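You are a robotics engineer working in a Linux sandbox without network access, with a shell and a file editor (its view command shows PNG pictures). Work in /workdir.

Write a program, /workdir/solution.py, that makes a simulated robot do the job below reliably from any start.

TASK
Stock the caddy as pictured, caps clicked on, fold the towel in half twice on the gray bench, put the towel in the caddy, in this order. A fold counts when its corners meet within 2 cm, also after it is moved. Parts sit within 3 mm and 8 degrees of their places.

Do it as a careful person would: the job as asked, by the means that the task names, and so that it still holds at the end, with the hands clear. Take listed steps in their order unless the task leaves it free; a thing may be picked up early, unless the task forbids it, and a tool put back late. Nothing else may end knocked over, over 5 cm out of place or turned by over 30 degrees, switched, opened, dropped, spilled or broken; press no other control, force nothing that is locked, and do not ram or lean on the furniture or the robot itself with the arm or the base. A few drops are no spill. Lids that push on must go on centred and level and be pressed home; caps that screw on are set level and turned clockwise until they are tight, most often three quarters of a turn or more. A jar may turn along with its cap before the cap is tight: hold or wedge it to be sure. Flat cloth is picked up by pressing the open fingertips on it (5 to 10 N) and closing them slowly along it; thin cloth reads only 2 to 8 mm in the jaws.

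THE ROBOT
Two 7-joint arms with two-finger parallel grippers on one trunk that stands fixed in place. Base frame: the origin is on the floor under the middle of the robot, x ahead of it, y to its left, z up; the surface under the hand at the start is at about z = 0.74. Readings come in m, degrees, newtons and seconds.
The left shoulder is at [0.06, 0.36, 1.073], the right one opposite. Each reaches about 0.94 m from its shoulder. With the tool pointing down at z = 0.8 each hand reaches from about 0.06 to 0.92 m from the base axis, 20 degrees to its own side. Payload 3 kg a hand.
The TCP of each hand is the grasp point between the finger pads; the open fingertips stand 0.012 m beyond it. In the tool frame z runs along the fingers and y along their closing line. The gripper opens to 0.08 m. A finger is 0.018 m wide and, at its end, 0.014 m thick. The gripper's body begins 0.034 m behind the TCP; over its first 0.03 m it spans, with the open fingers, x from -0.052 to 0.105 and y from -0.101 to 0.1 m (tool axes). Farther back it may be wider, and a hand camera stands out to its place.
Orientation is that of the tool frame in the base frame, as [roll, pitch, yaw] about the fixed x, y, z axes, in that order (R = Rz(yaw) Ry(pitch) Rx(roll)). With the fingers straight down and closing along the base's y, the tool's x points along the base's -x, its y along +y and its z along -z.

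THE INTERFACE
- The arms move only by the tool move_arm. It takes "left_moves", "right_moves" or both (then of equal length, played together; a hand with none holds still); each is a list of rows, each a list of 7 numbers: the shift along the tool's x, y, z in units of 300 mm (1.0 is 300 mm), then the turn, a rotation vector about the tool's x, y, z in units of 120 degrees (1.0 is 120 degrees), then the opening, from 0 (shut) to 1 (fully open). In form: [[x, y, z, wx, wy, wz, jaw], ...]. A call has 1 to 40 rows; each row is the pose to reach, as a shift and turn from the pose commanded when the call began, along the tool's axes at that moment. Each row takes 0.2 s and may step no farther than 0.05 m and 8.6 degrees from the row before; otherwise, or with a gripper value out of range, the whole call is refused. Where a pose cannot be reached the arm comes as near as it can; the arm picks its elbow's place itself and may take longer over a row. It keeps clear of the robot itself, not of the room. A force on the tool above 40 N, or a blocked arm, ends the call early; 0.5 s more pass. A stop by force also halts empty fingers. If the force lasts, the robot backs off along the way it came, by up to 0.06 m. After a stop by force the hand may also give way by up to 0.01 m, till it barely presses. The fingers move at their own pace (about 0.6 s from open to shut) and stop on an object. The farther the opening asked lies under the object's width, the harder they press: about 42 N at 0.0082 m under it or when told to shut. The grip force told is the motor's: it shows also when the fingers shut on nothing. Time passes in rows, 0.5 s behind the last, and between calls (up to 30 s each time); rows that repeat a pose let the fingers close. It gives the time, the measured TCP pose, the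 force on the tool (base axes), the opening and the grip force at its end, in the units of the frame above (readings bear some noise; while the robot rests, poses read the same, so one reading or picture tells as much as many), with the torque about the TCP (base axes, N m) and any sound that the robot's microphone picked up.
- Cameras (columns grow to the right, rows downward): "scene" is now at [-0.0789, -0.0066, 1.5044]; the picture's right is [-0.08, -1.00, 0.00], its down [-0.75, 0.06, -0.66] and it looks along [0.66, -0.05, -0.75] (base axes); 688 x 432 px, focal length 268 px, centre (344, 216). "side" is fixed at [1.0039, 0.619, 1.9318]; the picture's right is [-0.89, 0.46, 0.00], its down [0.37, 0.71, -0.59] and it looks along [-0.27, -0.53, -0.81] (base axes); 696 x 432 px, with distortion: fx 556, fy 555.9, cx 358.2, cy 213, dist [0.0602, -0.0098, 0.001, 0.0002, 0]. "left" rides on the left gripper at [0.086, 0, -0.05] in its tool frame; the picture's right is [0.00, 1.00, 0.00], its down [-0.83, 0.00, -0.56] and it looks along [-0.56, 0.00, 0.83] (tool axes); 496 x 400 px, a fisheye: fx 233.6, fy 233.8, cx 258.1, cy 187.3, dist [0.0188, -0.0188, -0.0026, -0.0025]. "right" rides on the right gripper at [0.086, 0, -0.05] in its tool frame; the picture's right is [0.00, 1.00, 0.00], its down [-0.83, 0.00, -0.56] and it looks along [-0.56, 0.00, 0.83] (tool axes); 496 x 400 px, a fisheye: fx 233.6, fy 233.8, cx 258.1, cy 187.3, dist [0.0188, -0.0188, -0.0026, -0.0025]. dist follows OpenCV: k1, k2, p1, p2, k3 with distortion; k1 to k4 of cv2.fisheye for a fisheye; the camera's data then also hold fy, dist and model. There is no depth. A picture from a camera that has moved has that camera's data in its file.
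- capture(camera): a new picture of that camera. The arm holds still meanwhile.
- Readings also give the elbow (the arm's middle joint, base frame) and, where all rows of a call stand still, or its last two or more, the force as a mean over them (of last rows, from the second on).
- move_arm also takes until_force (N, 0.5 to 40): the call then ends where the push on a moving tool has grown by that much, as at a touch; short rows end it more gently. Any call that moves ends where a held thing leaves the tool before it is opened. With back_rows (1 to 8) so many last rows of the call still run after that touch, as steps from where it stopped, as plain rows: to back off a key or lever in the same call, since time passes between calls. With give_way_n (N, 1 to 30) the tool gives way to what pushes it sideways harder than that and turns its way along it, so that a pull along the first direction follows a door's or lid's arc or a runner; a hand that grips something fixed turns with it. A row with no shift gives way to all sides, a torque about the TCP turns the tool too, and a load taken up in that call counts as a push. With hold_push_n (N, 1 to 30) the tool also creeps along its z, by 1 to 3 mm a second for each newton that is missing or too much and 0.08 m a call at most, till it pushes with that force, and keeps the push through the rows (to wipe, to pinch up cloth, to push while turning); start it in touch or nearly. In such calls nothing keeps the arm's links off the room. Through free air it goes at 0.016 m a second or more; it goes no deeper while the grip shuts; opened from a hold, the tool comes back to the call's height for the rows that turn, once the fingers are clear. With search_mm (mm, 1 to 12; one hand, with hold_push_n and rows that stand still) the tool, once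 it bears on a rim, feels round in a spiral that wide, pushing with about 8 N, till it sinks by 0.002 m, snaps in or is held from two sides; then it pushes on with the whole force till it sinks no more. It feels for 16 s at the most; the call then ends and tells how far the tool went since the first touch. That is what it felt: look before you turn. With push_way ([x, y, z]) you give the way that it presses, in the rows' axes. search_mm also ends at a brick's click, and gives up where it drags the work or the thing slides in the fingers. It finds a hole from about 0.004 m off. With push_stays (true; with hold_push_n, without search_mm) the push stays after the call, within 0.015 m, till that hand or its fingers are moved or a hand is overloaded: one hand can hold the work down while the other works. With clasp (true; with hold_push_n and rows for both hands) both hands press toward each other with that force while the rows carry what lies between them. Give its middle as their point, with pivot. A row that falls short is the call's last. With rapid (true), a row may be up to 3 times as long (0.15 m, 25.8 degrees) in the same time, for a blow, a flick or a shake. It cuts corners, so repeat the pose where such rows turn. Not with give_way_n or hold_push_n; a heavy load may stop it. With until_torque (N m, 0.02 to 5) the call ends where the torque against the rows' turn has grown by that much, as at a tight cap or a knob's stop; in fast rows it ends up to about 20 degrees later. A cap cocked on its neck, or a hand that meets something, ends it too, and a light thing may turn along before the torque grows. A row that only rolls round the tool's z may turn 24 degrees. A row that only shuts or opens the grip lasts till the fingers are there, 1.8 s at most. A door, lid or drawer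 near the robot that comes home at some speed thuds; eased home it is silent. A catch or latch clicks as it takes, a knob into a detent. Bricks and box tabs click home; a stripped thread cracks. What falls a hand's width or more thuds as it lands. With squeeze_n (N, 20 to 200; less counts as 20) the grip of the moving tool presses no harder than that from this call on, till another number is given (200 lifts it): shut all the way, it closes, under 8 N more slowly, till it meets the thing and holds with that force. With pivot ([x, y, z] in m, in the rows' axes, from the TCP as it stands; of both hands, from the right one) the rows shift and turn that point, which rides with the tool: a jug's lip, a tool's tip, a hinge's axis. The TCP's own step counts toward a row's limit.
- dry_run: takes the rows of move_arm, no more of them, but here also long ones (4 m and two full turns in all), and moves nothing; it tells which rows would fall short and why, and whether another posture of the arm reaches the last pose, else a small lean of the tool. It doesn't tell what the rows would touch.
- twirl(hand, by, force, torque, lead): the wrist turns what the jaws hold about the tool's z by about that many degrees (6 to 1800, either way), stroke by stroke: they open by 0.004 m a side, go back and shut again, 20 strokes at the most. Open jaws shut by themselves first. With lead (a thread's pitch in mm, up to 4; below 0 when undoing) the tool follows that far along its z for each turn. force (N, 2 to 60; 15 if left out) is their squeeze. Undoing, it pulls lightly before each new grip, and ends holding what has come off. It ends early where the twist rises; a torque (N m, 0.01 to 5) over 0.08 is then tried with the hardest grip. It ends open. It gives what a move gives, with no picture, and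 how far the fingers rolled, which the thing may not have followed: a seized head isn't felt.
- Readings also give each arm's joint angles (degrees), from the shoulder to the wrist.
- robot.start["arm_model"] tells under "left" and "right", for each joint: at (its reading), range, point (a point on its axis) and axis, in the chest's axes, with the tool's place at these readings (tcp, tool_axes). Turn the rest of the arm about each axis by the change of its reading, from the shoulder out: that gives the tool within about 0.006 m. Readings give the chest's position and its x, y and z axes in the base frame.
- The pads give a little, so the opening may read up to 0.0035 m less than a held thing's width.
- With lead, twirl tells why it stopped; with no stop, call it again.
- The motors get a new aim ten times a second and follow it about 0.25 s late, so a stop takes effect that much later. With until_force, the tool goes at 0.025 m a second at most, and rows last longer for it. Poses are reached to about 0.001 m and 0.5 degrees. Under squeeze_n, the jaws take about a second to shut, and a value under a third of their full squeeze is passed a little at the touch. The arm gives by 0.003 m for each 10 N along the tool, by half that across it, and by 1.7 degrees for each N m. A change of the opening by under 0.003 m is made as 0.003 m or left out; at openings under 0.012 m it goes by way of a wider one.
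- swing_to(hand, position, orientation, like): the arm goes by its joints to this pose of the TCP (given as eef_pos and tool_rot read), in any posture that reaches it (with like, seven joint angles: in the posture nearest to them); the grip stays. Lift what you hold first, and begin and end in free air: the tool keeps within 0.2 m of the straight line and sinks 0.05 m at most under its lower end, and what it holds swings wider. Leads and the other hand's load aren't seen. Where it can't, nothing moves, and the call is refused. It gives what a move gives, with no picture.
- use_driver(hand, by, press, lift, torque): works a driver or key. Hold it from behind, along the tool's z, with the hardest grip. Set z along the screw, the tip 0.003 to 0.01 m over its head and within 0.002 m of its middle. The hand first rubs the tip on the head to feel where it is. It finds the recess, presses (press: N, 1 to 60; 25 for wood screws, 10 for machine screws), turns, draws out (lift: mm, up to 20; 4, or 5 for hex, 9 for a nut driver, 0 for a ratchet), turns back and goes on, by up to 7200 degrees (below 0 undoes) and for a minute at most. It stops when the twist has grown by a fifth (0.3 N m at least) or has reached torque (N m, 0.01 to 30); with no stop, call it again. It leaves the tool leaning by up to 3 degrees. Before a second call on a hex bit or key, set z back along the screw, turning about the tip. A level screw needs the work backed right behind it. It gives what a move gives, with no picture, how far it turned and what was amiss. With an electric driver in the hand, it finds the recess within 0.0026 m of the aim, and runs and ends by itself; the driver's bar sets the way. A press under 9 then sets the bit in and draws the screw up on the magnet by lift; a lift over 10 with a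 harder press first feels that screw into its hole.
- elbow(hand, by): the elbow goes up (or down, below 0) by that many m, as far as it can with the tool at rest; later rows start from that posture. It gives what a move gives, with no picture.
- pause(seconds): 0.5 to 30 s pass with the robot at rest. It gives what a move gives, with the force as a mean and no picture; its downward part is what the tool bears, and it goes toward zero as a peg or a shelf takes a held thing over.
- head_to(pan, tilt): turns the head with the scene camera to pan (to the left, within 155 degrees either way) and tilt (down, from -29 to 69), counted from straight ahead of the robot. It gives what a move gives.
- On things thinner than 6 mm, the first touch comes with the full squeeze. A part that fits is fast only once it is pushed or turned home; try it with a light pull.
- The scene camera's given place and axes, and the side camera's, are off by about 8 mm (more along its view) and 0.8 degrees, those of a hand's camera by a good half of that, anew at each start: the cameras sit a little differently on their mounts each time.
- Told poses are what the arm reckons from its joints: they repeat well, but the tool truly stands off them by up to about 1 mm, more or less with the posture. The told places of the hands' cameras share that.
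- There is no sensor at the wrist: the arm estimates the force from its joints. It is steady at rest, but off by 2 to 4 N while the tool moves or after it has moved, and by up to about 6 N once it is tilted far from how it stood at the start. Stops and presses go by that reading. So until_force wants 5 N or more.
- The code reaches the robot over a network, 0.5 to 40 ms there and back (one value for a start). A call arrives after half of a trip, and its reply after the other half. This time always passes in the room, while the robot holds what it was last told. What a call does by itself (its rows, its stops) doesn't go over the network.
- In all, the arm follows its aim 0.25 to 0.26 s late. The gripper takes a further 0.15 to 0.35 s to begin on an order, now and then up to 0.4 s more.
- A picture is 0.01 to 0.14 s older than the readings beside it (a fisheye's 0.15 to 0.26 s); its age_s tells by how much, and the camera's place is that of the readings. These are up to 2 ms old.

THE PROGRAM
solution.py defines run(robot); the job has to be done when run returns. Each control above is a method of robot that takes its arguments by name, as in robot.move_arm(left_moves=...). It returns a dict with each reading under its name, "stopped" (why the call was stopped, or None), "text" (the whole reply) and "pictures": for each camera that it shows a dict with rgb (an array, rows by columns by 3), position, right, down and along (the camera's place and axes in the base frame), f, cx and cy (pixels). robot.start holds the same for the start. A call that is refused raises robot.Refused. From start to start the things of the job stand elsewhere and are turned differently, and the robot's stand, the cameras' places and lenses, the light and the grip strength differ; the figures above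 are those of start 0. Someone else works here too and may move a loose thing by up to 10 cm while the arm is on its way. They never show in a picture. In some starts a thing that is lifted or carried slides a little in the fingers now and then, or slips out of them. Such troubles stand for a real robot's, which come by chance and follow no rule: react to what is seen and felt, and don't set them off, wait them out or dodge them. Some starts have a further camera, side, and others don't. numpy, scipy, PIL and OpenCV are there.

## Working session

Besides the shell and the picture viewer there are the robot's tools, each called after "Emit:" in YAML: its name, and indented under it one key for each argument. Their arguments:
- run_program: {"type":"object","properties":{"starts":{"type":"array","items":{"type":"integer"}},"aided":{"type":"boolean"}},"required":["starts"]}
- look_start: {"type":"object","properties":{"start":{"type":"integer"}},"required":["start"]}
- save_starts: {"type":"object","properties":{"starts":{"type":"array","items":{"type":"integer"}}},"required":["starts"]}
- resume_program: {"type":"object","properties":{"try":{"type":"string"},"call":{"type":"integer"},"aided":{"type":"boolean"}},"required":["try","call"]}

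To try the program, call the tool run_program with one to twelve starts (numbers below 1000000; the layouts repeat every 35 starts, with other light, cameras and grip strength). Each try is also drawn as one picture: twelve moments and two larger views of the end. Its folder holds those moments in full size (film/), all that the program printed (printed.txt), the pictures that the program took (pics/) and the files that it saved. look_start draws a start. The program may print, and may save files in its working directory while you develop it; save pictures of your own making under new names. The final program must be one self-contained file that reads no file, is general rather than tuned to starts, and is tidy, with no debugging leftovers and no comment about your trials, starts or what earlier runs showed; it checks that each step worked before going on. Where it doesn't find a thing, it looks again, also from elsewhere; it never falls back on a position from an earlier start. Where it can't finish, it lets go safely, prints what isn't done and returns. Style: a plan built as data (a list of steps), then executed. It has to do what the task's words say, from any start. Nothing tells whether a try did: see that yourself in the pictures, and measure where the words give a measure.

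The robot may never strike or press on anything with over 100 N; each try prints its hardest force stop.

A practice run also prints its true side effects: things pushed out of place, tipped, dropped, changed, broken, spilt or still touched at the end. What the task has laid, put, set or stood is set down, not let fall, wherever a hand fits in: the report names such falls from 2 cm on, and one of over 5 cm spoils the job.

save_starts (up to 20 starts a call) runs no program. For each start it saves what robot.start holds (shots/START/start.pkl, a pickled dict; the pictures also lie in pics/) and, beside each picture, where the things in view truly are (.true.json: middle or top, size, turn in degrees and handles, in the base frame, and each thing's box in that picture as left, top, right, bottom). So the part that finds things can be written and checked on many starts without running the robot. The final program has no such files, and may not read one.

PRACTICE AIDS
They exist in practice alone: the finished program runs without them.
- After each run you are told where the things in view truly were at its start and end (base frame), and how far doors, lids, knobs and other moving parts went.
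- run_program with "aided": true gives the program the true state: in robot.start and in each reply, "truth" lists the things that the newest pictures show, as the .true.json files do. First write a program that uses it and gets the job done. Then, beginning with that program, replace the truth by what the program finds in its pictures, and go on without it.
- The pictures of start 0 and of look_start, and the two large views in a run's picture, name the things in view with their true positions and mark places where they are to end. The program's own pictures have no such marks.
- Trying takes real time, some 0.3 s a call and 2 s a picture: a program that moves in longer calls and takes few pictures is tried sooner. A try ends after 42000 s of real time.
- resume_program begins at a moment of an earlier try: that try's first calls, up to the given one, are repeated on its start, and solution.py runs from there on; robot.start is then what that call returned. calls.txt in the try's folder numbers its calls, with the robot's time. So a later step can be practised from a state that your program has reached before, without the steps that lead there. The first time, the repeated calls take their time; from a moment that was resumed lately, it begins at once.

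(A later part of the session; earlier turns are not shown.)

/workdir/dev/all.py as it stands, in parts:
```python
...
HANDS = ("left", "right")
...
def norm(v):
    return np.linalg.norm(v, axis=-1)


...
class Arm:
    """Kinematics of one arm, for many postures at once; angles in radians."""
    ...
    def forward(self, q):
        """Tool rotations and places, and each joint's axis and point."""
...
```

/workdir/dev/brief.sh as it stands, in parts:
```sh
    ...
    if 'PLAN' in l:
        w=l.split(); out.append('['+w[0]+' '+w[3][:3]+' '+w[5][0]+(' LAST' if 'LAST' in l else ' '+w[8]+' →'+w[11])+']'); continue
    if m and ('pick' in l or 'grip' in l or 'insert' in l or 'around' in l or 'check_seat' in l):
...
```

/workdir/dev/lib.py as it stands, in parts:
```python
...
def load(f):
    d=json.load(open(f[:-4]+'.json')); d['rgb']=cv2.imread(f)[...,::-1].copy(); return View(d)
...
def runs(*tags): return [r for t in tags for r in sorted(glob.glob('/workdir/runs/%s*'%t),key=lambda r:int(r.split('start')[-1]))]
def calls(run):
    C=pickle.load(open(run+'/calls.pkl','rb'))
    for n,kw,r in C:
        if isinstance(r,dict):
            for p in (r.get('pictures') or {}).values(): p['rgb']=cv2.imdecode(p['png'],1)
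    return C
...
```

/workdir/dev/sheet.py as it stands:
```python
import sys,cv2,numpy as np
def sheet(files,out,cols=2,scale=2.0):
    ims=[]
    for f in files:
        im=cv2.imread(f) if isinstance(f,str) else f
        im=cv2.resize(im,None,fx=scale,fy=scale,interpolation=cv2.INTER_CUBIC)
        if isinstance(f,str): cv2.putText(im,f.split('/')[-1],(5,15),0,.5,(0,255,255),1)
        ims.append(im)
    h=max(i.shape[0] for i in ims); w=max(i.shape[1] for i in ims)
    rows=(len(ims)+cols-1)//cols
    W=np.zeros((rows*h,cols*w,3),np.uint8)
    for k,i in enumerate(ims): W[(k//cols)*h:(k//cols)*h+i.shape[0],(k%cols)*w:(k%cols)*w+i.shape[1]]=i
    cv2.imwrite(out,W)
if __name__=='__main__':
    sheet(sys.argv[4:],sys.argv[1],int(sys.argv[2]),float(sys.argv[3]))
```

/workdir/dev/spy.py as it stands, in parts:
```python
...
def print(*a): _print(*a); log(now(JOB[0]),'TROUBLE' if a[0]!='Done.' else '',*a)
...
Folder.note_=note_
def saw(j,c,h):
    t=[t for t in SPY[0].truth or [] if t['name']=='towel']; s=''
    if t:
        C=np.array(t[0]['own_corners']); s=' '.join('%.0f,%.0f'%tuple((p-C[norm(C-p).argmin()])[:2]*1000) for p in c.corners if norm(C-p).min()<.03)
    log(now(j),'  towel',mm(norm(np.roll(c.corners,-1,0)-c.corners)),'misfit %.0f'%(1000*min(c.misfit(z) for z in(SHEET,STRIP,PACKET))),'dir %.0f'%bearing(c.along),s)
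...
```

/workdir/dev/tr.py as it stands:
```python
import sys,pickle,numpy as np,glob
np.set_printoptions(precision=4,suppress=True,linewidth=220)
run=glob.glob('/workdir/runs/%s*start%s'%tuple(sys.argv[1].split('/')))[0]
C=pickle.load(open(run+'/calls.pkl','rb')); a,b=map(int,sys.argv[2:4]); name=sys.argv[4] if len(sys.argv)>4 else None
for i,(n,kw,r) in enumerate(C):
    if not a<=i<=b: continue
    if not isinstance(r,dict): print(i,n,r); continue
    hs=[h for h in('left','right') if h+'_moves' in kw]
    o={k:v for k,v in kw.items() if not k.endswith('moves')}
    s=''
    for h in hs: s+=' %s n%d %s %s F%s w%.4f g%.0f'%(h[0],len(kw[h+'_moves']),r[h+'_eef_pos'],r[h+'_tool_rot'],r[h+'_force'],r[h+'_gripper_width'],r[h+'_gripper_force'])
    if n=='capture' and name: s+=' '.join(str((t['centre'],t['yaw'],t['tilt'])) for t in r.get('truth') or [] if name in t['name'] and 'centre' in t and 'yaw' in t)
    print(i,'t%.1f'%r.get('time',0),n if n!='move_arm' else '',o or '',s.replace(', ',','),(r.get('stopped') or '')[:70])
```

Emit:
run_program:
  starts: [3,8,12,14,16,17,18,22,23,24,26,27]
  aided: true

```text
start 3: the program ran to its end; ended at 606 s after 359 calls; force stops 0; side effects: none; picture: runs/050_start3/film.png
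truly, at the start (base frame, m): polish bottle middle [0.682, 0.291, 0.758], turned -155.0 degrees; cleaner bottle middle [0.809, 0.161, 0.758], turned -90.0 degrees; red buffing block middle [0.664, 0.16, 0.782], turned -169.0 degrees; blue buffing block middle [0.645, 0.097, 0.782], turned 153.0 degrees; black bottle cap middle [0.7, 0.056, 0.748], turned -60.0 degrees; black bottle cap middle [0.568, 0.202, 0.76], turned 64.0 degrees; towel middle [0.667, -0.171, 0.741], its own corners [[0.493, 0.009, 0.741], [0.492, -0.333, 0.741], [0.833, -0.343, 0.741], [0.834, 0.0, 0.741]], 100% lying open; gray bench top [0.847, -0.17, 0.74], turned 90.0 degrees; caddy top [0.681, -0.5, 0.746], turned -90.0 degrees; care goods board middle [0.627, 0.15, 0.746], turned -90.0 degrees; caddy middle [0.652, -0.5, 0.752], turned -90.0 degrees; towel tub middle [0.82, 0.362, 0.77], turned -89.0 degrees
truly, at the end (base frame, m): polish bottle middle [0.533, -0.412, 0.789], turned -94.0 degrees; cleaner bottle middle [0.531, -0.47, 0.789], turned -87.0 degrees; red buffing block middle [0.529, -0.531, 0.776], turned -89.0 degrees; blue buffing block middle [0.528, -0.588, 0.776], turned 88.0 degrees; black bottle cap middle [0.531, -0.47, 0.83], turned -129.0 degrees; black bottle cap middle [0.533, -0.412, 0.83], turned 10.0 degrees; towel middle [0.667, -0.171, 0.741], its own corners [[0.493, 0.009, 0.741], [0.492, -0.333, 0.741], [0.833, -0.343, 0.741], [0.834, 0.0, 0.741]], 100% lying open; gray bench top [0.847, -0.17, 0.74], turned 90.0 degrees; caddy top [0.682, -0.504, 0.746], turned -91.0 degrees; care goods board middle [0.627, 0.15, 0.746], turned -90.0 degrees; care kit leaflet middle [1.033, -0.165, 0.873], turned -74.0 degrees; caddy middle [0.653, -0.503, 0.752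], turned -91.0 degrees
stock the cleaner bottle: the cleaner bottle is not in the grip
stock the red block: the red block is not in the grip

start 8: the program ran to its end; ended at 490 s after 303 calls; force stops 0; side effects: none; picture: runs/050_start8/film.png
truly, at the start (base frame, m): polish bottle middle [0.58, 0.21, 0.758], turned 78.0 degrees; cleaner bottle middle [0.448, 0.199, 0.795], turned 134.0 degrees; red buffing block middle [0.399, 0.144, 0.782], turned -96.0 degrees; blue buffing block middle [0.599, 0.135, 0.76], turned 23.0 degrees; black bottle cap middle [0.308, 0.129, 0.76], turned 24.0 degrees; black bottle cap middle [0.353, 0.243, 0.748], turned -16.0 degrees; towel middle [0.467, -0.17, 0.741], its own corners [[0.293, 0.009, 0.741], [0.292, -0.333, 0.741], [0.633, -0.343, 0.741], [0.634, 0.001, 0.741]], 100% lying open; gray bench top [0.647, -0.17, 0.74], turned 90.0 degrees; caddy top [0.481, -0.5, 0.746], turned -90.0 degrees; caddy middle [0.452, -0.5, 0.752], turned -90.0 degrees; care goods board middle [0.418, 0.155, 0.746], turned -82.0 degrees; towel tub middle [0.723, 0.293, 0.77], turned -99.0 degrees; care kit leaflet middle [0.81, -0.101, 0.873], turned -72.0 degrees
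truly, at the end (base frame, m): polish bottle middle [0.329, -0.411, 0.789], turned -90.0 degrees; cleaner bottle middle [0.329, -0.471, 0.789], turned -84.0 degrees; red buffing block middle [0.329, -0.53, 0.776], turned -91.0 degrees; blue buffing block middle [0.683, 0.142, 0.76], turned 148.0 degrees; black bottle cap middle [0.329, -0.411, 0.83], turned -119.0 degrees; black bottle cap middle [0.329, -0.471, 0.83], turned -111.0 degrees; towel middle [0.467, -0.17, 0.741], its own corners [[0.293, 0.009, 0.741], [0.292, -0.333, 0.741], [0.633, -0.343, 0.741], [0.634, 0.001, 0.741]], 100% lying open; gray bench top [0.647, -0.17, 0.74], turned 90.0 degrees; caddy top [0.481, -0.5, 0.746], turned -90.0 degrees; caddy middle [0.452, -0.5, 0.752], turned -90.0 degrees; care goods board middle [0.418, 0.155, 0.746], turned -82.0 degrees
stock the blue block: the blue block is not in the grip
stock the blue block: no grip is free on the blue block
stock the blue block: no grip is free on the blue block
stock the blue block: no grip is free on the blue block
Not done: stock the blue block, look at the towel, fold the towel in half, fold it in half again, slide it next to the caddy, draw it into the caddy, lay it flat in the bay

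start 12: the program ran to its end; ended at 469 s after 260 calls; force stops 0; side effects: none; picture: runs/050_start12/film.png
truly, at the start (base frame, m): polish bottle middle [0.664, 0.086, 0.758], turned 93.0 degrees; cleaner bottle middle [0.537, 0.08, 0.795], turned -91.0 degrees; red buffing block middle [0.551, 0.181, 0.752], turned -173.0 degrees; blue buffing block middle [0.534, -0.059, 0.752], turned -153.0 degrees; black bottle cap middle [0.449, 0.06, 0.76], turned 0.0 degrees; black bottle cap middle [0.573, -0.017, 0.76], turned 101.0 degrees; towel middle [0.517, -0.27, 0.741], its own corners [[0.343, -0.091, 0.741], [0.342, -0.433, 0.741], [0.683, -0.443, 0.741], [0.684, -0.099, 0.741]], 100% lying open; gray bench top [0.697, -0.27, 0.74], turned 90.0 degrees; caddy top [0.531, -0.6, 0.746], turned -90.0 degrees; caddy middle [0.502, -0.6, 0.752], turned -90.0 degrees; care goods board middle [0.474, 0.059, 0.746], turned -89.0 degrees; towel tub middle [0.765, 0.184, 0.77], turned -94.0 degrees
truly, at the end (base frame, m): polish bottle middle [0.377, -0.512, 0.789], turned -96.0 degrees; cleaner bottle middle [0.377, -0.569, 0.789], turned -92.0 degrees; red buffing block middle [0.377, -0.629, 0.776], turned 90.0 degrees; blue buffing block middle [0.376, -0.688, 0.776], turned -90.0 degrees; black bottle cap middle [0.377, -0.512, 0.83], turned -86.0 degrees; black bottle cap middle [0.377, -0.569, 0.83], turned 95.0 degrees; towel middle [0.517, -0.27, 0.741], its own corners [[0.343, -0.091, 0.741], [0.342, -0.433, 0.741], [0.683, -0.443, 0.741], [0.684, -0.099, 0.741]], 100% lying open; gray bench top [0.697, -0.27, 0.74], turned 90.0 degrees; caddy top [0.529, -0.6, 0.746], turned -90.0 degrees; care goods board middle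 [0.474, 0.059, 0.746], turned -89.0 degrees; caddy middle [0.5, -0.6, 0.752], turned -90.0 degrees; care kit leaflet middle [0.888, -0.244, 0.873], turned -73.0 degrees

start 14: the program ran to its end; ended at 372 s after 211 calls; force stops 0; side effects: none; picture: runs/050_start14/film.png
truly, at the start (base frame, m): polish bottle middle [0.532, 0.217, 0.795], turned 83.0 degrees; cleaner bottle middle [0.62, 0.242, 0.795], turned -33.0 degrees; red buffing block middle [0.512, 0.166, 0.782], turned -172.0 degrees; blue buffing block middle [0.541, 0.098, 0.782], turned -124.0 degrees; black bottle cap middle [0.384, 0.226, 0.753], turned -98.0 degrees; black bottle cap middle [0.402, 0.147, 0.76], turned 61.0 degrees; towel middle [0.567, -0.17, 0.741], its own corners [[0.393, 0.009, 0.741], [0.392, -0.333, 0.741], [0.733, -0.343, 0.741], [0.734, 0.001, 0.741]], 100% lying open; gray bench top [0.747, -0.17, 0.74], turned 90.0 degrees; caddy top [0.581, -0.5, 0.746], turned -90.0 degrees; caddy middle [0.552, -0.5, 0.752], turned -90.0 degrees; care goods board middle [0.52, 0.175, 0.746], turned -96.0 degrees
truly, at the end (base frame, m): polish bottle middle [0.434, -0.411, 0.789], turned -91.0 degrees; cleaner bottle middle [0.432, -0.47, 0.789], turned -90.0 degrees; red buffing block middle [0.431, -0.53, 0.776], turned -91.0 degrees; blue buffing block middle [0.43, -0.588, 0.776], turned -91.0 degrees; black bottle cap middle [0.434, -0.411, 0.83], turned 12.0 degrees; black bottle cap middle [0.432, -0.47, 0.83], turned 26.0 degrees; towel middle [0.567, -0.17, 0.741], its own corners [[0.393, 0.009, 0.741], [0.392, -0.333, 0.741], [0.733, -0.343, 0.741], [0.734, 0.001, 0.741]], 100% lying open; gray bench top [0.747, -0.17, 0.74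], turned 90.0 degrees; caddy top [0.584, -0.502, 0.746], turned -91.0 degrees; care kit leaflet middle [0.889, -0.224, 0.873], turned -96.0 degrees; care goods board middle [0.52, 0.175, 0.746], turned -96.0 degrees; caddy middle [0.555, -0.502, 0.752], turned -91.0 degrees

start 16: the program ran to its end; ended at 451 s after 267 calls; force stops 0; side effects: none; picture: runs/050_start16/film.png
truly, at the start (base frame, m): polish bottle middle [0.585, 0.128, 0.795], turned -67.0 degrees; cleaner bottle middle [0.532, 0.054, 0.795], turned -122.0 degrees; red buffing block middle [0.656, 0.045, 0.752], turned 85.0 degrees; blue buffing block middle [0.528, 0.12, 0.782], turned 103.0 degrees; black bottle cap middle [0.348, 0.007, 0.748], turned -6.0 degrees; black bottle cap middle [0.368, 0.195, 0.753], turned 5.0 degrees; towel middle [0.517, -0.22, 0.741], its own corners [[0.343, -0.041, 0.741], [0.342, -0.383, 0.741], [0.683, -0.393, 0.741], [0.684, -0.049, 0.741]], 100% lying open; gray bench top [0.697, -0.22, 0.74], turned 90.0 degrees; caddy top [0.531, -0.55, 0.746], turned -90.0 degrees; care goods board middle [0.478, 0.096, 0.746], turned -88.0 degrees; caddy middle [0.502, -0.55, 0.752], turned -90.0 degrees; towel tub middle [0.585, 0.296, 0.77], turned -91.0 degrees
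truly, at the end (base frame, m): polish bottle middle [0.379, -0.462, 0.789], turned -90.0 degrees; cleaner bottle middle [0.379, -0.521, 0.789], turned -89.0 degrees; red buffing block middle [0.379, -0.58, 0.776], turned -90.0 degrees; blue buffing block middle [0.379, -0.639, 0.776], turned 90.0 degrees; black bottle cap middle [0.379, -0.521, 0.83], turned -34.0 degrees; black bottle cap middle [0.379, -0.462, 0.83], turned -62.0 degrees; towel middle [0.517, -0.22, 0.741], its own corners [[0.343, -0.041, 0.741], [0.342, -0.383, 0.741], [0.683, -0.393, 0.741], [0.684, -0.049, 0.741]], 100% lying open; gray bench top [0.697, -0.22, 0.74], turned 90.0 degrees; caddy top [0.531, -0.55, 0.746], turned -90.0 degrees; care goods board middle [0.478, 0.096, 0.746], turned -88.0 degrees; care kit leaflet middle [0.849, -0.322, 0.873], turned -100.0 degrees; towel tub middle [0.585, 0.296, 0.77], turned -91.0 degrees; caddy middle [0.502, -0.55, 0.752], turned -90.0 degrees
cap the polish bottle: the first cap is not in the grip

start 17: the program ran to its end; ended at 376 s after 209 calls; force stops 0; side effects: none; picture: runs/050_start17/film.png
truly, at the start (base frame, m): polish bottle middle [0.59, 0.251, 0.795], turned 155.0 degrees; cleaner bottle middle [0.58, 0.124, 0.795], turned 169.0 degrees; red buffing block middle [0.431, 0.175, 0.782], turned -173.0 degrees; blue buffing block middle [0.512, 0.173, 0.782], turned -78.0 degrees; black bottle cap middle [0.389, 0.261, 0.76], turned 54.0 degrees; black bottle cap middle [0.39, 0.1, 0.753], turned -4.0 degrees; towel middle [0.517, -0.12, 0.741], its own corners [[0.343, 0.059, 0.741], [0.342, -0.283, 0.741], [0.683, -0.293, 0.741], [0.684, 0.051, 0.741]], 100% lying open; gray bench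 top [0.697, -0.12, 0.74], turned 90.0 degrees; caddy top [0.531, -0.45, 0.746], turned -90.0 degrees; caddy middle [0.502, -0.45, 0.752], turned -90.0 degrees; care goods board middle [0.477, 0.2, 0.746], turned -90.0 degrees; towel tub middle [0.646, 0.414, 0.77], turned -90.0 degrees; care kit leaflet middle [0.879, -0.061, 0.873], turned -81.0 degrees
truly, at the end (base frame, m): polish bottle middle [0.381, -0.365, 0.789], turned -87.0 degrees; cleaner bottle middle [0.381, -0.423, 0.789], turned -92.0 degrees; red buffing block middle [0.382, -0.483, 0.776], turned 90.0 degrees; blue buffing block middle [0.382, -0.542, 0.776], turned -90.0 degrees; black bottle cap middle [0.381, -0.365, 0.83], turned -22.0 degrees; black bottle cap middle [0.381, -0.423, 0.83], turned -113.0 degrees; towel middle [0.517, -0.12, 0.741], its own corners [[0.343, 0.06, 0.741], [0.342, -0.283, 0.741], [0.682, -0.293, 0.741], [0.684, 0.051, 0.741]], 100% lying open; gray bench top [0.697, -0.12, 0.74], turned 90.0 degrees; caddy top [0.533, -0.452, 0.746], turned -90.0 degrees; care goods board middle [0.477, 0.2, 0.746], turned -90.0 degrees; care kit leaflet middle [0.879, -0.061, 0.873], turned -81.0 degrees; towel tub middle [0.646, 0.414, 0.77], turned -90.0 degrees; caddy middle [0.504, -0.452, 0.752], turned -90.0 degrees

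start 18: the program ran to its end; ended at 585 s after 336 calls; force stops 0; side effects: none; picture: runs/050_start18/film.png
truly, at the start (base frame, m): polish bottle middle [0.623, 0.257, 0.758], turned -90.0 degrees; cleaner bottle middle [0.372, 0.037, 0.759], turned -179.0 degrees; red buffing block middle [0.459, 0.216, 0.782], turned 16.0 degrees; blue buffing block middle [0.432, 0.277, 0.782], turned 131.0 degrees; black bottle cap middle [0.29, 0.211, 0.753], turned 88.0 degrees; black bottle cap middle [0.505, 0.168, 0.76], turned 138.0 degrees; towel middle [0.467, -0.12, 0.741], its own corners [[0.293, 0.059, 0.741], [0.292, -0.283, 0.741], [0.633, -0.293, 0.741], [0.634, 0.051, 0.741]], 100% lying open; gray bench top [0.647, -0.12, 0.74], turned 90.0 degrees; caddy top [0.481, -0.45, 0.746], turned -90.0 degrees; caddy middle [0.452, -0.45, 0.752], turned -90.0 degrees; care goods board middle [0.427, 0.2, 0.746], turned -90.0 degrees; care kit leaflet middle [0.834, -0.194, 0.873], turned -97.0 degrees; towel tub middle [0.653, 0.407, 0.77], turned -87.0 degrees
truly, at the end (base frame, m): polish bottle middle [0.329, -0.361, 0.79], turned -89.0 degrees; cleaner bottle middle [0.329, -0.419, 0.79], turned -89.0 degrees; red buffing block middle [0.459, 0.216, 0.782], turned 16.0 degrees; blue buffing block middle [0.432, 0.277, 0.782], turned 131.0 degrees; black bottle cap middle [0.29, 0.211, 0.753], turned 88.0 degrees; black bottle cap middle [0.329, -0.361, 0.83], turned -150.0 degrees; towel middle [0.467, -0.12, 0.741], its own corners [[0.293, 0.059, 0.741], [0.292, -0.283, 0.741], [0.633, -0.293, 0.741], [0.634, 0.051, 0.741]], 100% lying open; gray bench top [0.647, -0.12, 0.74], turned 90.0 degrees; caddy top [0.48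, -0.449, 0.746], turned -90.0 degrees; care goods board middle [0.427, 0.2, 0.746], turned -90.0 degrees; towel tub middle [0.653, 0.407, 0.77], turned -87.0 degrees
stock the polish bottle: the polish bottle is not in the grip
cap the cleaner bottle: the right hand cannot get there: it found no way there; nothing moved
cap the cleaner bottle: the right hand cannot get there: it found no way there; nothing moved
cap the cleaner bottle: the right hand cannot get there: it found no way there; nothing moved
cap the cleaner bottle: the right hand cannot get there: it found no way there; nothing moved
Not done: cap the cleaner bottle, stock the red block, stock the blue block, look at the towel, fold the towel in half, fold it in half again, slide it next to the caddy, draw it into the caddy, lay it flat in the bay

start 22: the program ran to its end; ended at 478 s after 288 calls; force stops 0; side effects: none; picture: runs/050_start22/film.png
truly, at the start (base frame, m): polish bottle middle [0.315, 0.101, 0.795], turned 27.0 degrees; cleaner bottle middle [0.509, 0.025, 0.795], turned -60.0 degrees; red buffing block middle [0.319, -0.018, 0.782], turned -61.0 degrees; blue buffing block middle [0.407, -0.075, 0.753], turned 34.0 degrees; black bottle cap middle [0.431, -0.032, 0.748], turned -163.0 degrees; black bottle cap middle [0.453, 0.016, 0.76], turned -100.0 degrees; towel middle [0.467, -0.27, 0.741], its own corners [[0.295, -0.09, 0.741], [0.292, -0.433, 0.741], [0.633, -0.443, 0.741], [0.634, -0.099, 0.741]], 100% lying open; gray bench top [0.647, -0.27, 0.74], turned 90.0 degrees; caddy top [0.481, -0.6, 0.746], turned -90.0 degrees; caddy middle [0.452, -0.6, 0.752], turned -90.0 degrees; care kit leaflet middle [0.841, -0.276, 0.873], turned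 -82.0 degrees; care goods board middle [0.393, 0.058, 0.746], turned -84.0 degrees; towel tub middle [0.669, 0.213, 0.77], turned -99.0 degrees
truly, at the end (base frame, m): polish bottle middle [0.329, -0.512, 0.789], turned -87.0 degrees; cleaner bottle middle [0.329, -0.571, 0.789], turned -88.0 degrees; red buffing block middle [0.33, -0.631, 0.776], turned -90.0 degrees; blue buffing block middle [0.33, -0.687, 0.776], turned 90.0 degrees; black bottle cap middle [0.329, -0.571, 0.83], turned 71.0 degrees; black bottle cap middle [0.329, -0.512, 0.83], turned 146.0 degrees; towel middle [0.467, -0.27, 0.741], its own corners [[0.294, -0.091, 0.741], [0.292, -0.433, 0.741], [0.633, -0.443, 0.741], [0.634, -0.099, 0.741]], 100% lying open; gray bench top [0.647, -0.27, 0.74], turned 90.0 degrees; caddy top [0.481, -0.6, 0.746], turned -90.0 degrees; care goods board middle [0.393, 0.058, 0.746], turned -84.0 degrees; care kit leaflet middle [0.841, -0.276, 0.873], turned -82.0 degrees; caddy middle [0.452, -0.6, 0.752], turned -90.0 degrees
stock the red block: the red block is not in the grip

start 23: the program ran to its end; ended at 378 s after 218 calls; force stops 0; side effects: none; picture: runs/050_start23/film.png
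truly, at the start (base frame, m): polish bottle middle [0.622, 0.133, 0.795], turned -174.0 degrees; cleaner bottle middle [0.689, 0.03, 0.758], turned 95.0 degrees; red buffing block middle [0.465, 0.055, 0.782], turned -6.0 degrees; blue buffing block middle [0.465, 0.178, 0.752], turned 171.0 degrees; black bottle cap middle [0.485, -0.038, 0.754], turned -169.0 degrees; black bottle cap middle [0.577, 0.046, 0.76], turned -121.0 degrees; towel middle [0.567, -0.27, 0.741], its own corners [[0.393, -0.091, 0.741], [0.392, -0.433, 0.741], [0.733, -0.443, 0.741], [0.734, -0.099, 0.741]], 100% lying open; gray bench top [0.747, -0.27, 0.74], turned 90.0 degrees; caddy top [0.581, -0.6, 0.746], turned -90.0 degrees; care goods board middle [0.513, 0.056, 0.746], turned -85.0 degrees; caddy middle [0.552, -0.6, 0.752], turned -90.0 degrees
truly, at the end (base frame, m): polish bottle middle [0.429, -0.513, 0.789], turned -93.0 degrees; cleaner bottle middle [0.429, -0.57, 0.789], turned -90.0 degrees; red buffing block middle [0.43, -0.631, 0.776], turned -90.0 degrees; blue buffing block middle [0.429, -0.69, 0.776], turned 90.0 degrees; black bottle cap middle [0.429, -0.57, 0.83], turned -81.0 degrees; black bottle cap middle [0.429, -0.513, 0.83], turned -155.0 degrees; towel middle [0.567, -0.27, 0.741], its own corners [[0.393, -0.091, 0.741], [0.392, -0.433, 0.741], [0.733, -0.443, 0.741], [0.734, -0.099, 0.741]], 100% lying open; gray bench top [0.747, -0.27, 0.74], turned 90.0 degrees; caddy top [0.582, -0.6, 0.746], turned -90.0 degrees; care goods board middle [0.513, 0.056, 0.746], turned -85.0 degrees; care kit leaflet middle [0.919, -0.236, 0.873], turned -78.0 degrees; caddy middle [0.553, -0.601, 0.752], turned -90.0 degrees

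start 24: the program ran to its end; ended at 417 s after 238 calls; force stops 0; side effects: none; picture: runs/050_start24/film.png
truly, at the start (base frame, m): polish bottle middle [0.501, -0.102, 0.759], turned 171.0 degrees; cleaner bottle middle [0.419, -0.019, 0.795], turned 136.0 degrees; red buffing block middle [0.524, 0.066, 0.782], turned -49.0 degrees; blue buffing block middle [0.399, 0.046, 0.782], turned -11.0 degrees; black bottle cap middle [0.613, 0.083, 0.753], turned -94.0 degrees; black bottle cap middle [0.345, -0.024, 0.754], turned 49.0 degrees; towel middle [0.517, -0.27, 0.741], its own corners [[0.343, -0.091, 0.741], [0.342, -0.433, 0.741], [0.683, -0.443, 0.741], [0.684, -0.099, 0.741]], 100% lying open; gray bench top [0.697, -0.27, 0.74], turned 90.0 degrees; caddy top [0.531, -0.6, 0.746], turned -90.0 degrees; care goods board middle [0.477, 0.05, 0.746], turned -90.0 degrees; caddy middle [0.502, -0.6, 0.752], turned -90.0 degrees; towel tub middle [0.794, 0.191, 0.77], turned -64.0 degrees
truly, at the end (base frame, m): polish bottle middle [0.38, -0.512, 0.789], turned -90.0 degrees; cleaner bottle middle [0.38, -0.571, 0.789], turned -89.0 degrees; red buffing block middle [0.379, -0.631, 0.776], turned -90.0 degrees; blue buffing block middle [0.38, -0.688, 0.776], turned -90.0 degrees; black bottle cap middle [0.38, -0.512, 0.83], turned -171.0 degrees; black bottle cap middle [0.38, -0.571, 0.83], turned -126.0 degrees; towel middle [0.517, -0.27, 0.741], its own corners [[0.343, -0.091, 0.741], [0.342, -0.433, 0.741], [0.683, -0.443, 0.741], [0.684, -0.099, 0.741]], 100% lying open; gray bench top [0.697, -0.27, 0.74], turned 90.0 degrees; caddy top [0.531, -0.6, 0.746], turned -90.0 degrees; care goods board middle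 [0.477, 0.05, 0.746], turned -90.0 degrees; care kit leaflet middle [0.889, -0.334, 0.873], turned -104.0 degrees; caddy middle [0.502, -0.6, 0.752], turned -90.0 degrees

start 26: the program ran to its end; ended at 374 s after 223 calls; force stops 0; side effects: none; picture: runs/050_start26/film.png
truly, at the start (base frame, m): polish bottle middle [0.627, 0.08, 0.795], turned -104.0 degrees; cleaner bottle middle [0.459, 0.068, 0.795], turned 175.0 degrees; red buffing block middle [0.561, 0.128, 0.782], turned 100.0 degrees; blue buffing block middle [0.449, -0.031, 0.753], turned -163.0 degrees; black bottle cap middle [0.595, 0.022, 0.76], turned -41.0 degrees; black bottle cap middle [0.389, 0.118, 0.753], turned 79.0 degrees; towel middle [0.567, -0.221, 0.741], its own corners [[0.394, -0.043, 0.741], [0.392, -0.383, 0.741], [0.733, -0.393, 0.741], [0.734, -0.05, 0.741]], 100% lying open; gray bench top [0.747, -0.22, 0.74], turned 90.0 degrees; caddy top [0.581, -0.55, 0.746], turned -90.0 degrees; care goods board middle [0.527, 0.1, 0.746], turned -90.0 degrees; caddy middle [0.552, -0.55, 0.752], turned -90.0 degrees
truly, at the end (base frame, m): polish bottle middle [0.429, -0.462, 0.789], turned -89.0 degrees; cleaner bottle middle [0.429, -0.521, 0.789], turned -89.0 degrees; red buffing block middle [0.428, -0.581, 0.776], turned 90.0 degrees; blue buffing block middle [0.428, -0.639, 0.776], turned -90.0 degrees; black bottle cap middle [0.429, -0.462, 0.83], turned 16.0 degrees; black bottle cap middle [0.429, -0.521, 0.83], turned -168.0 degrees; towel middle [0.568, -0.219, 0.741], its own corners [[0.4, -0.037, 0.741], [0.39, -0.379, 0.741], [0.731, -0.394, 0.741], [0.735, -0.05, 0.741]], 100% lying open; gray bench top [0.747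, -0.22, 0.74], turned 90.0 degrees; caddy top [0.581, -0.55, 0.746], turned -90.0 degrees; care goods board middle [0.527, 0.1, 0.746], turned -90.0 degrees; care kit leaflet middle [0.91, -0.233, 0.873], turned -100.0 degrees; caddy middle [0.552, -0.55, 0.752], turned -90.0 degrees

start 27: the program ran to its end; ended at 404 s after 228 calls; force stops 0; side effects: none; picture: runs/050_start27/film.png
truly, at the start (base frame, m): polish bottle middle [0.42, 0.078, 0.795], turned -152.0 degrees; cleaner bottle middle [0.573, 0.035, 0.795], turned -142.0 degrees; red buffing block middle [0.67, 0.059, 0.752], turned -92.0 degrees; blue buffing block middle [0.56, 0.142, 0.782], turned 55.0 degrees; black bottle cap middle [0.621, 0.159, 0.76], turned -16.0 degrees; black bottle cap middle [0.429, 0.206, 0.753], turned -176.0 degrees; towel middle [0.567, -0.22, 0.741], its own corners [[0.393, -0.041, 0.741], [0.392, -0.383, 0.741], [0.733, -0.393, 0.741], [0.734, -0.049, 0.741]], 100% lying open; gray bench top [0.747, -0.22, 0.74], turned 90.0 degrees; caddy top [0.581, -0.55, 0.746], turned -90.0 degrees; care goods board middle [0.515, 0.103, 0.746], turned -95.0 degrees; caddy middle [0.552, -0.55, 0.752], turned -90.0 degrees
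truly, at the end (base frame, m): polish bottle middle [0.43, -0.462, 0.789], turned -90.0 degrees; cleaner bottle middle [0.429, -0.521, 0.789], turned -91.0 degrees; red buffing block middle [0.43, -0.58, 0.776], turned 90.0 degrees; blue buffing block middle [0.429, -0.639, 0.776], turned 90.0 degrees; black bottle cap middle [0.43, -0.462, 0.83], turned -151.0 degrees; black bottle cap middle [0.429, -0.521, 0.83], turned -97.0 degrees; towel middle [0.567, -0.22, 0.741], its own corners [[0.393, -0.041, 0.741], [0.392, -0.383, 0.741], [0.733, -0.393, 0.741], [0.734, -0.049, 0.741]], 100% lying open; gray bench top [0.747, -0.22, 0.74], turned 90.0 degrees; caddy top [0.581, -0.55, 0.746], turned -90.0 degrees; care goods board middle [0.515, 0.103, 0.746], turned -95.0 degrees; care kit leaflet middle [0.92, -0.208, 0.873], turned -107.0 degrees; caddy middle [0.552, -0.55, 0.752], turned -90.0 degrees
```

```bash
cd /workdir; tail -8 runs/050_start14/log.txt | cut -c1-200; dev/brief.sh 050_start8; dev/brief.sh 050_start18; dev/brief.sh 050_start3
```

```text
    ~~~~^^^^^^^^^^^^^^^^^^^^
  File "solution.py", line 1840, in g
    r=f(self,*a,**k); fn(self,r,*a,**k); return r
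                      ~~^^^^^^^^^^^^^^^
TypeError: saw() missing 1 required positional argument: 'h'

R 14
END calls 212 cpu 27
== 050_start8
#31 t33 SURVEY  [#31 pol r 15>15 →90] [#52 pol l 50>40 →0] [#73 pol r LAST] [#101 cle r LAST] 
  #115 grip q0.65 d[-1.2,0.1,-0.4] 3.9° guess e[0.8,-2.5,0.0] t0/2 y-3 w 0.0342
 [#128 fir r LAST] SNAP [#153 sec r LAST] SNAP [#172 red r LAST] 
  #188 t330 search: [-0.001, 0.0004, -0.0169] sank
 [#193 blu l 45>45 →0] 
  #200 t353 TROUBLE stock the blue block: the blue block is not in the grip
#231 t394 SURVEY  blue block e[3.4,1.3,-0.2] t90/90  
  #231 t394 TROUBLE stock the blue block: no grip is free on the blue block
  #254 t425 left hand out of reach, approached as far as the arm can: row 12 (row 12: joint 1 at its end (1 is at the shoulder); short by 0.008 m and 7.0 degrees)
#269 t443 SURVEY  blue block e[3.7,1.1,-0.2] t90/90  
  #269 t443 TROUBLE stock the blue block: no grip is free on the blue block
#301 t483 SURVEY  blue block e[3.6,1.2,-0.2] t90/90  
  #301 t483 TROUBLE stock the blue block: no grip is free on the blue block
  #303 t490 TROUBLE Not done: stock the blue block, look at the towel, fold the towel in half, fold it in half again, slide it next to the caddy, draw it into the caddy, lay it flat in the bay
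  R 8
  END calls 304 cpu 51
== 050_start18
#31 t33 SURVEY  [#31 pol l 25>70 →0] 
  #39 t62 stopped in row 3 (left hand): the held thing left the tool
  #39 t62 TROUBLE stock the polish bottle: the polish bottle is not in the grip
#70 t100 SURVEY  [#70 pol l 25>70 →0] [#91 pol r LAST] [#112 cle l 55>35 →0] [#133 cle r LAST] 
  #147 grip q0.72 d[2.5,-0.5,-0.1] 4.4° guess e[3.5,-2.9,-1.7] t0/4 y-1 w 0.0343
  #150 t268 search: [0.0036, -0.0043, -0.0012]
  #154 grip q0.84 d[2.5,-0.5,3.3] 10.4° guess e[4.3,-3.8,0.9] t0/9 y-1 w 0.034
 [#168 fir r LAST] SNAP [#197 sec r 55>21 →14] 
  #198 t365 right hand out of reach, approached as far as the arm can: row 10 (row 10: the arm would meet the robot's body; short by 0.003 m and 3.0 degrees)
  #199 t366 right hand out of reach, approached as far as the arm can: row 1 (row 1: the arm would meet the other arm; short by 0.006 m and 0.0 degrees)
  #200 REFUSED swing_to it found no way there; nothing moved
  #200 t366 TROUBLE cap the cleaner bottle: the right hand cannot get there: it found no way there; nothing moved
  #201 t366 right hand out of reach, approached as far as the arm can: row 1 (row 1: the arm would meet the other arm; short by 0.018 m and 0.0 degrees)
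#231 t405 SURVEY  [#241 sec r 55>21 →14] 
  #242 t437 right hand out of reach, approached as far as the arm can: row 12 (row 12: the arm would meet the robot's body; short by 0.003 m and 3.0 degrees)
  #244 REFUSED swing_to it found no way there; nothing moved
  #244 t438 TROUBLE cap the cleaner bottle: the right hand cannot get there: it found no way there; nothing moved
#274 t476 SURVEY  [#284 sec r 50>26 →14] 
  #285 t506 right hand out of reach, approached as far as the arm can: row 9 (row 9: the arm would meet the other arm; short by 0.005 m and 4.0 degrees)
  #287 REFUSED swing_to it found no way there; nothing moved
  #287 t507 TROUBLE cap the cleaner bottle: the right hand cannot get there: it found no way there; nothing moved
  #308 t536 left hand out of reach, approached as far as the arm can: row 13 (row 13: joint 1 at its end (1 is at the shoulder); short by 0.005 m and 6.0 degrees)
#323 t554 SURVEY  [#333 sec r 50>26 →14] 
  #334 t584 right hand out of reach, approached as far as the arm can: row 9 (row 9: the arm would meet the other arm; short by 0.009 m and 7.0 degrees)
  #336 REFUSED swing_to it found no way there; nothing moved
  #336 t585 TROUBLE cap the cleaner bottle: the right hand cannot get there: it found no way there; nothing moved
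  #336 t585 TROUBLE Not done: cap the cleaner bottle, stock the red block, stock the blue block, look at the towel, fold the towel in half, fold it in half again, slide it next to the caddy, d
  R 18
  END calls 337 cpu 66
== 050_start3Traceback (most recent call last):
  File "<stdin>", line 11, in <module>
IndexError: list index out of range
```

```bash
cd /workdir; sed -i 's/def saw(j,c,h):/def saw(j,c,h=0):/' dev/spy.py; sed -i "s|out.append('\['+w\[0\]+' '+w\[3\]\[:3\]+' '+w\[5\]\[0\]+(' LAST' if 'LAST' in l else ' '+w\[8\]+' →'+w\[11\])+'\]')|out.append('['+w[0]+' '+w[3][:3]+' '+w[5][0]+(' LAST' if 'LAST' in l else ' '+w[6][:4]+' '+w[8]+' →'+w[11])+']')|" dev/brief.sh; grep -n "PLAN" runs/050_start3/log.txt | head -3 | cut -c1-200; for s in 3 16 22 18 8; do echo == $s; grep -B3 "not in the grip" runs/050_start$s/log.txt | cut -c1-170; done; python - <<'E'
import json,glob,numpy as np
for s in range(35):
    T={}
    for f in glob.glob(f'/workdir/shots/{s}/pics/*.true.json'):
        for t in json.load(open(f))['things']:
            if t['name'] in('towel','care kit leaflet'): T[t['name']]=t
    if 'care kit leaflet' in T:
        l=T['care kit leaflet']
        if s<2: print(l)
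        print(s,np.round(np.array(l['centre'][:2])-T['towel']['centre'][:2],3).tolist(),l['yaw'],end='; ')
E
```

```text
2:#31 t32 PLAN polish bottle left set_down lean 18>10 goal tilt 90 open 9 at [-9.0, 2.4, -31.6]
7:#52 t74 PLAN polish bottle left set_down lean 45>45 goal tilt 0 open 22 at [0.0, 0.0, 12.5]
12:#72 t107 PLAN polish bottle right LAST lean 0>0 goal tilt 0 open 22 at [0.0, 0.0, 12.5]
== 3
#114 t180 PLAN cleaner bottle left set_down lean 25>65 goal tilt 0 open 21 at [0.0, 0.0, 4.0]
    #118 pick q0.59 d[-1.5,1.6,0.1] 0.4° cleaner bottle e[-3.0,2.2,0.1] t90/90
  #123 t201 move_arm heard: thud | stopped in row 9 (left hand): the held thing left the tool
#125 t202 TROUBLE stock the cleaner bottle: the cleaner bottle is not in the grip
--
#270 t452 PLAN red block right LAST lean 5>5 goal tilt 0 open 18 at [-0.6, 0.0, 19.0]
    #273 pick q0.93 d[1.6,-0.3,0.0] 0.9° red block e[0.4,0.7,-0.4] t0/0
  #278 t466 move_arm stopped in row 3 (right hand): the held thing left the tool
#280 t467 TROUBLE stock the red block: the red block is not in the grip
== 16
#112 t187   around first cap e[1.4,0.9,-0.6] t0/0 ±0
#112 t187 PLAN first cap right LAST lean 0>0 goal tilt 0 open 22 at [0.0, 0.0, 7.0]
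    #116 pick q0.84 d[-1.0,-0.2,-0.1] 1.1° first cap e[0.3,0.7,-0.6] t0/0
#119 t204 TROUBLE cap the polish bottle: the first cap is not in the grip
== 22
  #178 t301 move_arm right hand out of reach, approached as far as the arm can: row 6 (row 6: joint 4 at its end (1 is at the shoulder); short by 0.007 m and 2.0 degrees)
    #183 pick q0.89 d[0.3,0.9,-0.0] 0.6° red block e[0.1,1.4,-0.5] t0/0
  #188 t318 move_arm stopped in row 4 (right hand): the held thing left the tool
#190 t319 TROUBLE stock the red block: the red block is not in the grip
== 18
#31 t33 PLAN polish bottle left set_down lean 25>70 goal tilt 0 open 15 at [-8.6, -2.3, -0.8]
    #35 pick q0.75 d[-1.3,-1.1,-0.0] 0.2° polish bottle e[-0.2,-1.9,-0.0] t90/90
  #39 t62 move_arm stopped in row 3 (left hand): the held thing left the tool
#39 t62 TROUBLE stock the polish bottle: the polish bottle is not in the grip
== 8
    #193 check_seat q0.87 d[-0.8,0.1,0.1] 0.8° red block e[-0.1,-0.2,-0.2] t0/0
#193 t337 PLAN blue block left set_down lean 45>45 goal tilt 0 open 18 at [-4.9, 0.0, 24.9]
    #197 pick q0.91 d[-0.3,0.1,-0.0] 1.1° blue block e[1.7,1.2,-0.2] t90/90
#200 t353 TROUBLE stock the blue block: the blue block is not in the grip
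8 [0.343, 0.069] -72.0; 10 [0.345, 0.031] -84.0; 13 [0.324, -0.08] -93.0; 17 [0.362, 0.059] -81.0; 18 [0.367, -0.074] -97.0; 21 [0.338, -0.034] -97.0; 22 [0.374, -0.006] -82.0; 25 [0.327, -0.002] -106.0; 28 [0.343, -0.081] -95.0; 30 [0.329, -0.088] -71.0; 33 [0.323, 0.018] -79.0; 
```

```bash
cd /workdir; python dev/tr.py 050/8 194 204 blue | cut -c1-230; echo; python dev/tr.py 050/16 113 122 | cut -c1-200;  python - <<'E'
import pickle,numpy as np
C=pickle.load(open('/workdir/runs/050_start16/calls.pkl','rb'))
for i in (112,116,122,125,128,131):
    if C[i][0]=='capture': print(i,[(t['centre'],t.get('tilt')) for t in C[i][2]['truth'] if 'cap' in t['name']])
C=pickle.load(open('/workdir/runs/050_start8/calls.pkl','rb'))
print([t for t in C[0][2]['truth'] if 'leaflet' in t['name']])
C=pickle.load(open('/workdir/runs/050_start18/calls.pkl','rb'))
for i in (198,199,285): r=C[i][2]; print(i,r['right_eef_pos'],r['right_tool_rot'],r['right_joint angles'],r['right_elbow'],r['left_elbow'],r['left_eef_pos'])
E
```

```text
194 t341.3    r n12 [0.38,-0.4996,1.05] [180.0,0.1,-120.5] F[0.2,0.3,-0.6] w0.0800 g0 
195 t346.5    l n21 [0.5119,0.0996,0.8356] [-179.9,-45.0,22.1] F[0.2,0.3,-1.9] w0.0430 g0 
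196 t347.5 pause {'seconds': 0.5}  
197 t0.0 capture {'camera': 'left'} ([0.599,0.135,0.76],23.0,90) 
198 t348.5    l n2 [0.5356,0.1077,0.8109] [180.0,-45.0,22.8] F[0.8,1.7,-1.0] w0.0430 g0 
199 t351.6  {'until_force': 9}  l n3 [0.5773,0.1276,0.7641] [-180.0,-45.0,23.3] F[1.1,0.1,-1.4] w0.0430 g0 
200 t353.3  {'squeeze_n': 30}  l n3 [0.5781,0.1257,0.7647] [-180.0,-44.9,23.3] F[1.6,0.9,-1.9] w0.0000 g21 
201 t355.3    l n7 [0.5776,0.1256,0.9298] [-179.9,-44.9,23.3] F[2.1,-0.6,-2.5] w0.0000 g21 
202 t361.7    l n25 [0.416,0.1399,0.9549] [-180.0,-9.9,179.9] F[-1.7,-0.1,0.3] w0.0800 g0 r n25 [0.414,-0.1995,0.9541] [-179.7,-9.9,-179.6] F[0.0,-0.7,0.4] w0.0800 g0 
203 t362.8 pause {'seconds': 0.5}  
204 t0.0 capture {'camera': 'left'} ([0.683,0.142,0.76],148.0,90) 

113 t191.2    l n14 [0.3782,0.4997,1.05] [179.9,0.1,120.2] F[-1.3,-0.4,-0.3] w0.0796 g0 
114 t196.9    r n20 [0.427,0.079,0.8652] [-180.0,0.0,-110.8] F[-1.7,-0.7,1.5] w0.0480 g0 
115 t197.9 pause {'seconds': 0.5}  
116 t0.0 capture {'camera': 'right'}  
117 t198.9    r n2 [0.427,0.0788,0.8305] [179.9,-0.2,-109.6] F[-0.6,-0.1,-0.6] w0.0480 g0 
118 t202.2  {'until_force': 9}  r n3 [0.4261,0.0785,0.7669] [179.9,-0.2,-109.6] F[-2.9,-0.9,0.3] w0.0480 g0 
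119 t203.8  {'squeeze_n': 200}  r n3 [0.4268,0.0791,0.7664] [-179.6,0.3,-109.6] F[-2.4,-1.1,-0.1] w0.0000 g25 
120 t205.9    r n7 [0.4267,0.0785,0.9299] [-179.6,0.4,-109.6] F[-2.5,0.9,-0.2] w0.0000 g26 
121 t210.7    l n14 [0.4858,0.0903,0.9544] [-180.0,-9.9,180.0] F[-2.7,0.6,-1.7] w0.0796 g0 r n14 [0.485,-0.2495,0.9557] [179.9,-10.2,180.0] F[-1.6,-0.5,0.6] w0.0799 g0 
122 t211.8 pause {'seconds': 0.5}  
112 [([0.348, 0.007, 0.748], 0), ([0.426, 0.078, 0.76], 0)]
116 [([0.348, 0.007, 0.748], 0), ([0.426, 0.078, 0.76], 0)]
125 [([0.348, 0.007, 0.748], 0), ([0.438, 0.142, 0.76], 0)]
128 [([0.348, 0.007, 0.748], 0), ([0.438, 0.142, 0.76], 0)]
[{'name': 'care kit leaflet', 'centre': [0.81, -0.101, 0.873], 'size': [0.42, 0.193, 0.265], 'yaw': -72.0, 'tilt': 0, 'foot_top_z': [0.74, 1.005]}]
198 [0.2319, 0.215, 0.8592] [-175.4, -26.0, -3.3] [-41.7, -49.5, 120.0, 121.3, 32.4, 29.0, -115.4] [-0.0919, -0.129, 1.247] [0.022, 0.198, 1.3541] [0.3793, 0.4997, 1.0506]
199 [0.2321, 0.2148, 0.8765] [-175.4, -25.9, -3.2] [-40.2, -48.0, 117.7, 121.6, 31.1, 30.5, -115.3] [-0.092, -0.1361, 1.2561] [0.022, 0.198, 1.3541] [0.3796, 0.4997, 1.0507]
285 [0.2445, 0.2148, 0.8711] [157.2, -26.0, 23.0] [31.1, 49.2, 59.6, 105.7, -75.0, 82.8, -75.8] [0.2509, -0.161, 1.2479] [-0.0892, 0.5969, 1.2401] [0.3798, 0.4991, 1.0522]
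```

View /workdir/runs/050_start8/film.png

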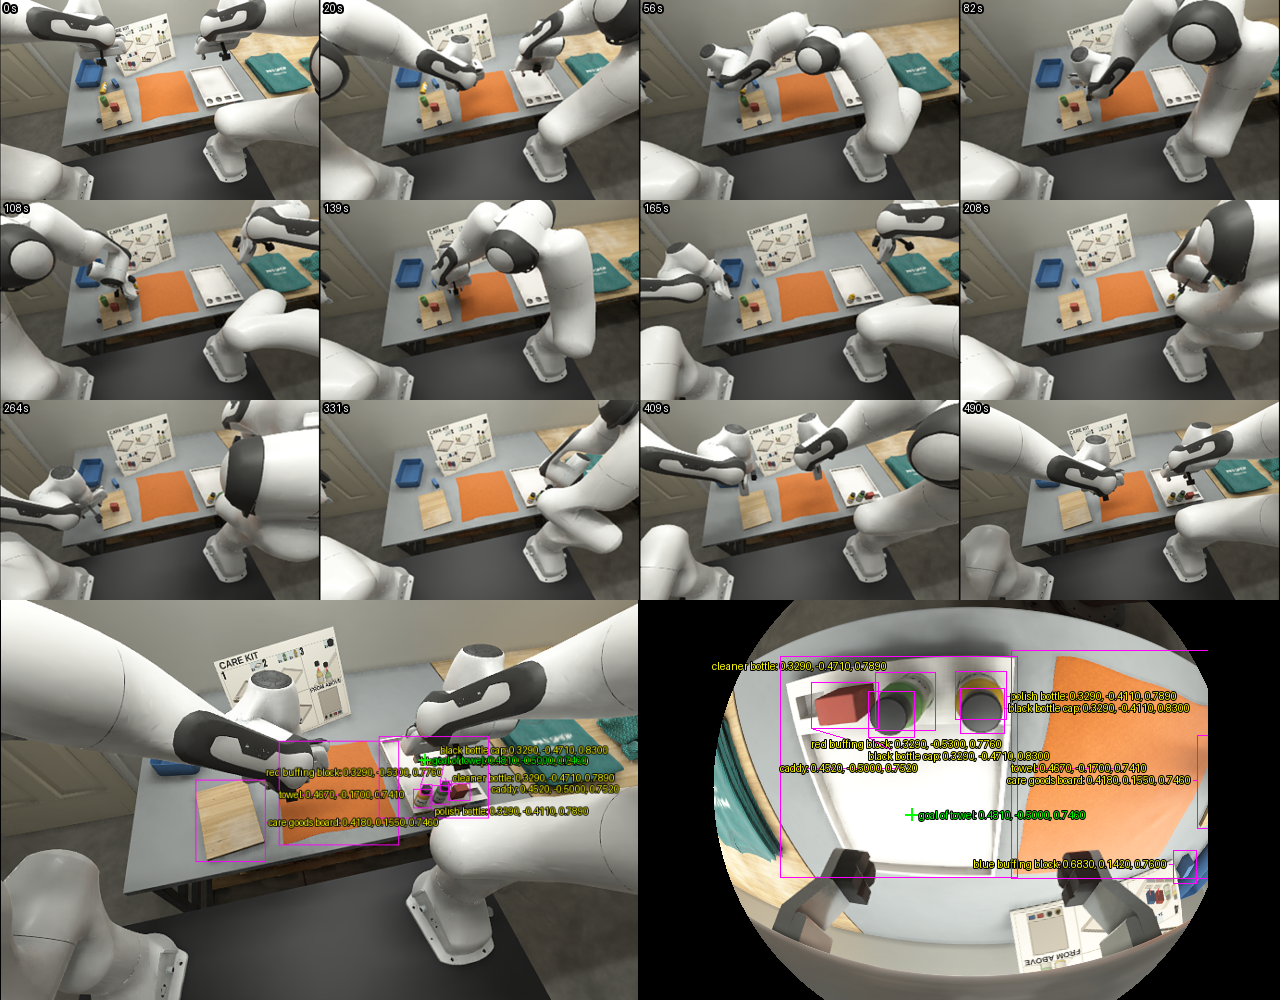

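```bash
cd /workdir; cat > dev/t_meet.py <<'E'
exec(open('/workdir/dev/lib.py').read())
import re
for run in runs('038','039','04','05'):
    try: C=pickle.load(open(run+'/calls.pkl','rb'))
    except Exception: continue
    A={h:Arm(C[0][2],h) for h in HANDS}; near=[9,9]
    for i,(n,kw,r) in enumerate(C):
        if not isinstance(r,dict) or 'left_eef_pos' not in r: continue
        for h in HANDS:
            rot,pos,ax,pts=A[h].forward(np.radians([r[h+'_joint angles']])); w=pts[0,4]; fl=pos[0]-.2*rot[0,:,2]; o=A[HANDS[h=='left']].base
            m=re.search(h+r' hand out of reach[^\n]*would meet ([^;]*)',r['text'])
            d=[min(norm((p-c)[:2]) for p in(w,fl)) for c in(o,np.zeros(3))]
            if m: print(run[-11:],i,h[0],m[1],'tcp',pos[0].round(2),'wrist',w.round(2),'fl',fl.round(2),'el',pts[0,3].round(2),np.round(d,2))
            else: near=np.minimum(near,d)
    if min(near[0]-.3,near[1]-.2)<0: print('   ',run[-11:],'ok min',near.round(2))
E
python dev/t_meet.py | tr -s ' ' | head -50
```

```text
 049_start21 ok min [0.38 0.17]
40_start102 38 l the robot's body tcp [0.27 0.18 0.96] wrist [0.23 0.26 1.17] fl [0.23 0.18 1.16] el [0.13 0.64 1.23] [0.56 0.29]
 /050_start8 ok min [0.27 0.22]
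 050_start12 ok min [0.29 0.29]
 050_start14 ok min [0.13 0.26]
 050_start17 ok min [0.29 0.28]
050_start18 198 r the robot's body tcp [0.23 0.21 0.86] wrist [0.1 0.13 1.02] fl [0.14 0.2 1.04] el [-0.09 -0.13 1.25] [0.18 0.16]
050_start18 199 r the other arm tcp [0.23 0.22 0.88] wrist [0.11 0.13 1.04] fl [0.14 0.2 1.06] el [-0.09 -0.14 1.26] [0.18 0.16]
050_start18 201 r the other arm tcp [0.23 0.21 0.88] wrist [0.11 0.13 1.04] fl [0.14 0.2 1.06] el [-0.09 -0.14 1.26] [0.18 0.16]
050_start18 242 r the robot's body tcp [0.22 0.21 0.86] wrist [0.09 0.12 1.02] fl [0.09 0.21 1.01] el [-0.1 -0.13 1.25] [0.15 0.15]
050_start18 285 r the other arm tcp [0.24 0.21 0.87] wrist [0.17 0.19 1.08] fl [0.14 0.25 1.04] el [ 0.25 -0.16 1.25] [0.13 0.25]
050_start18 334 r the other arm tcp [0.25 0.22 0.87] wrist [0.19 0.18 1.08] fl [0.16 0.26 1.04] el [ 0.23 -0.16 1.27] [0.14 0.26]
 050_start18 ok min [0.13 0.15]
 050_start22 ok min [0.15 0.22]
 050_start24 ok min [0.26 0.17]
 050_start26 ok min [0.21 0.21]
```

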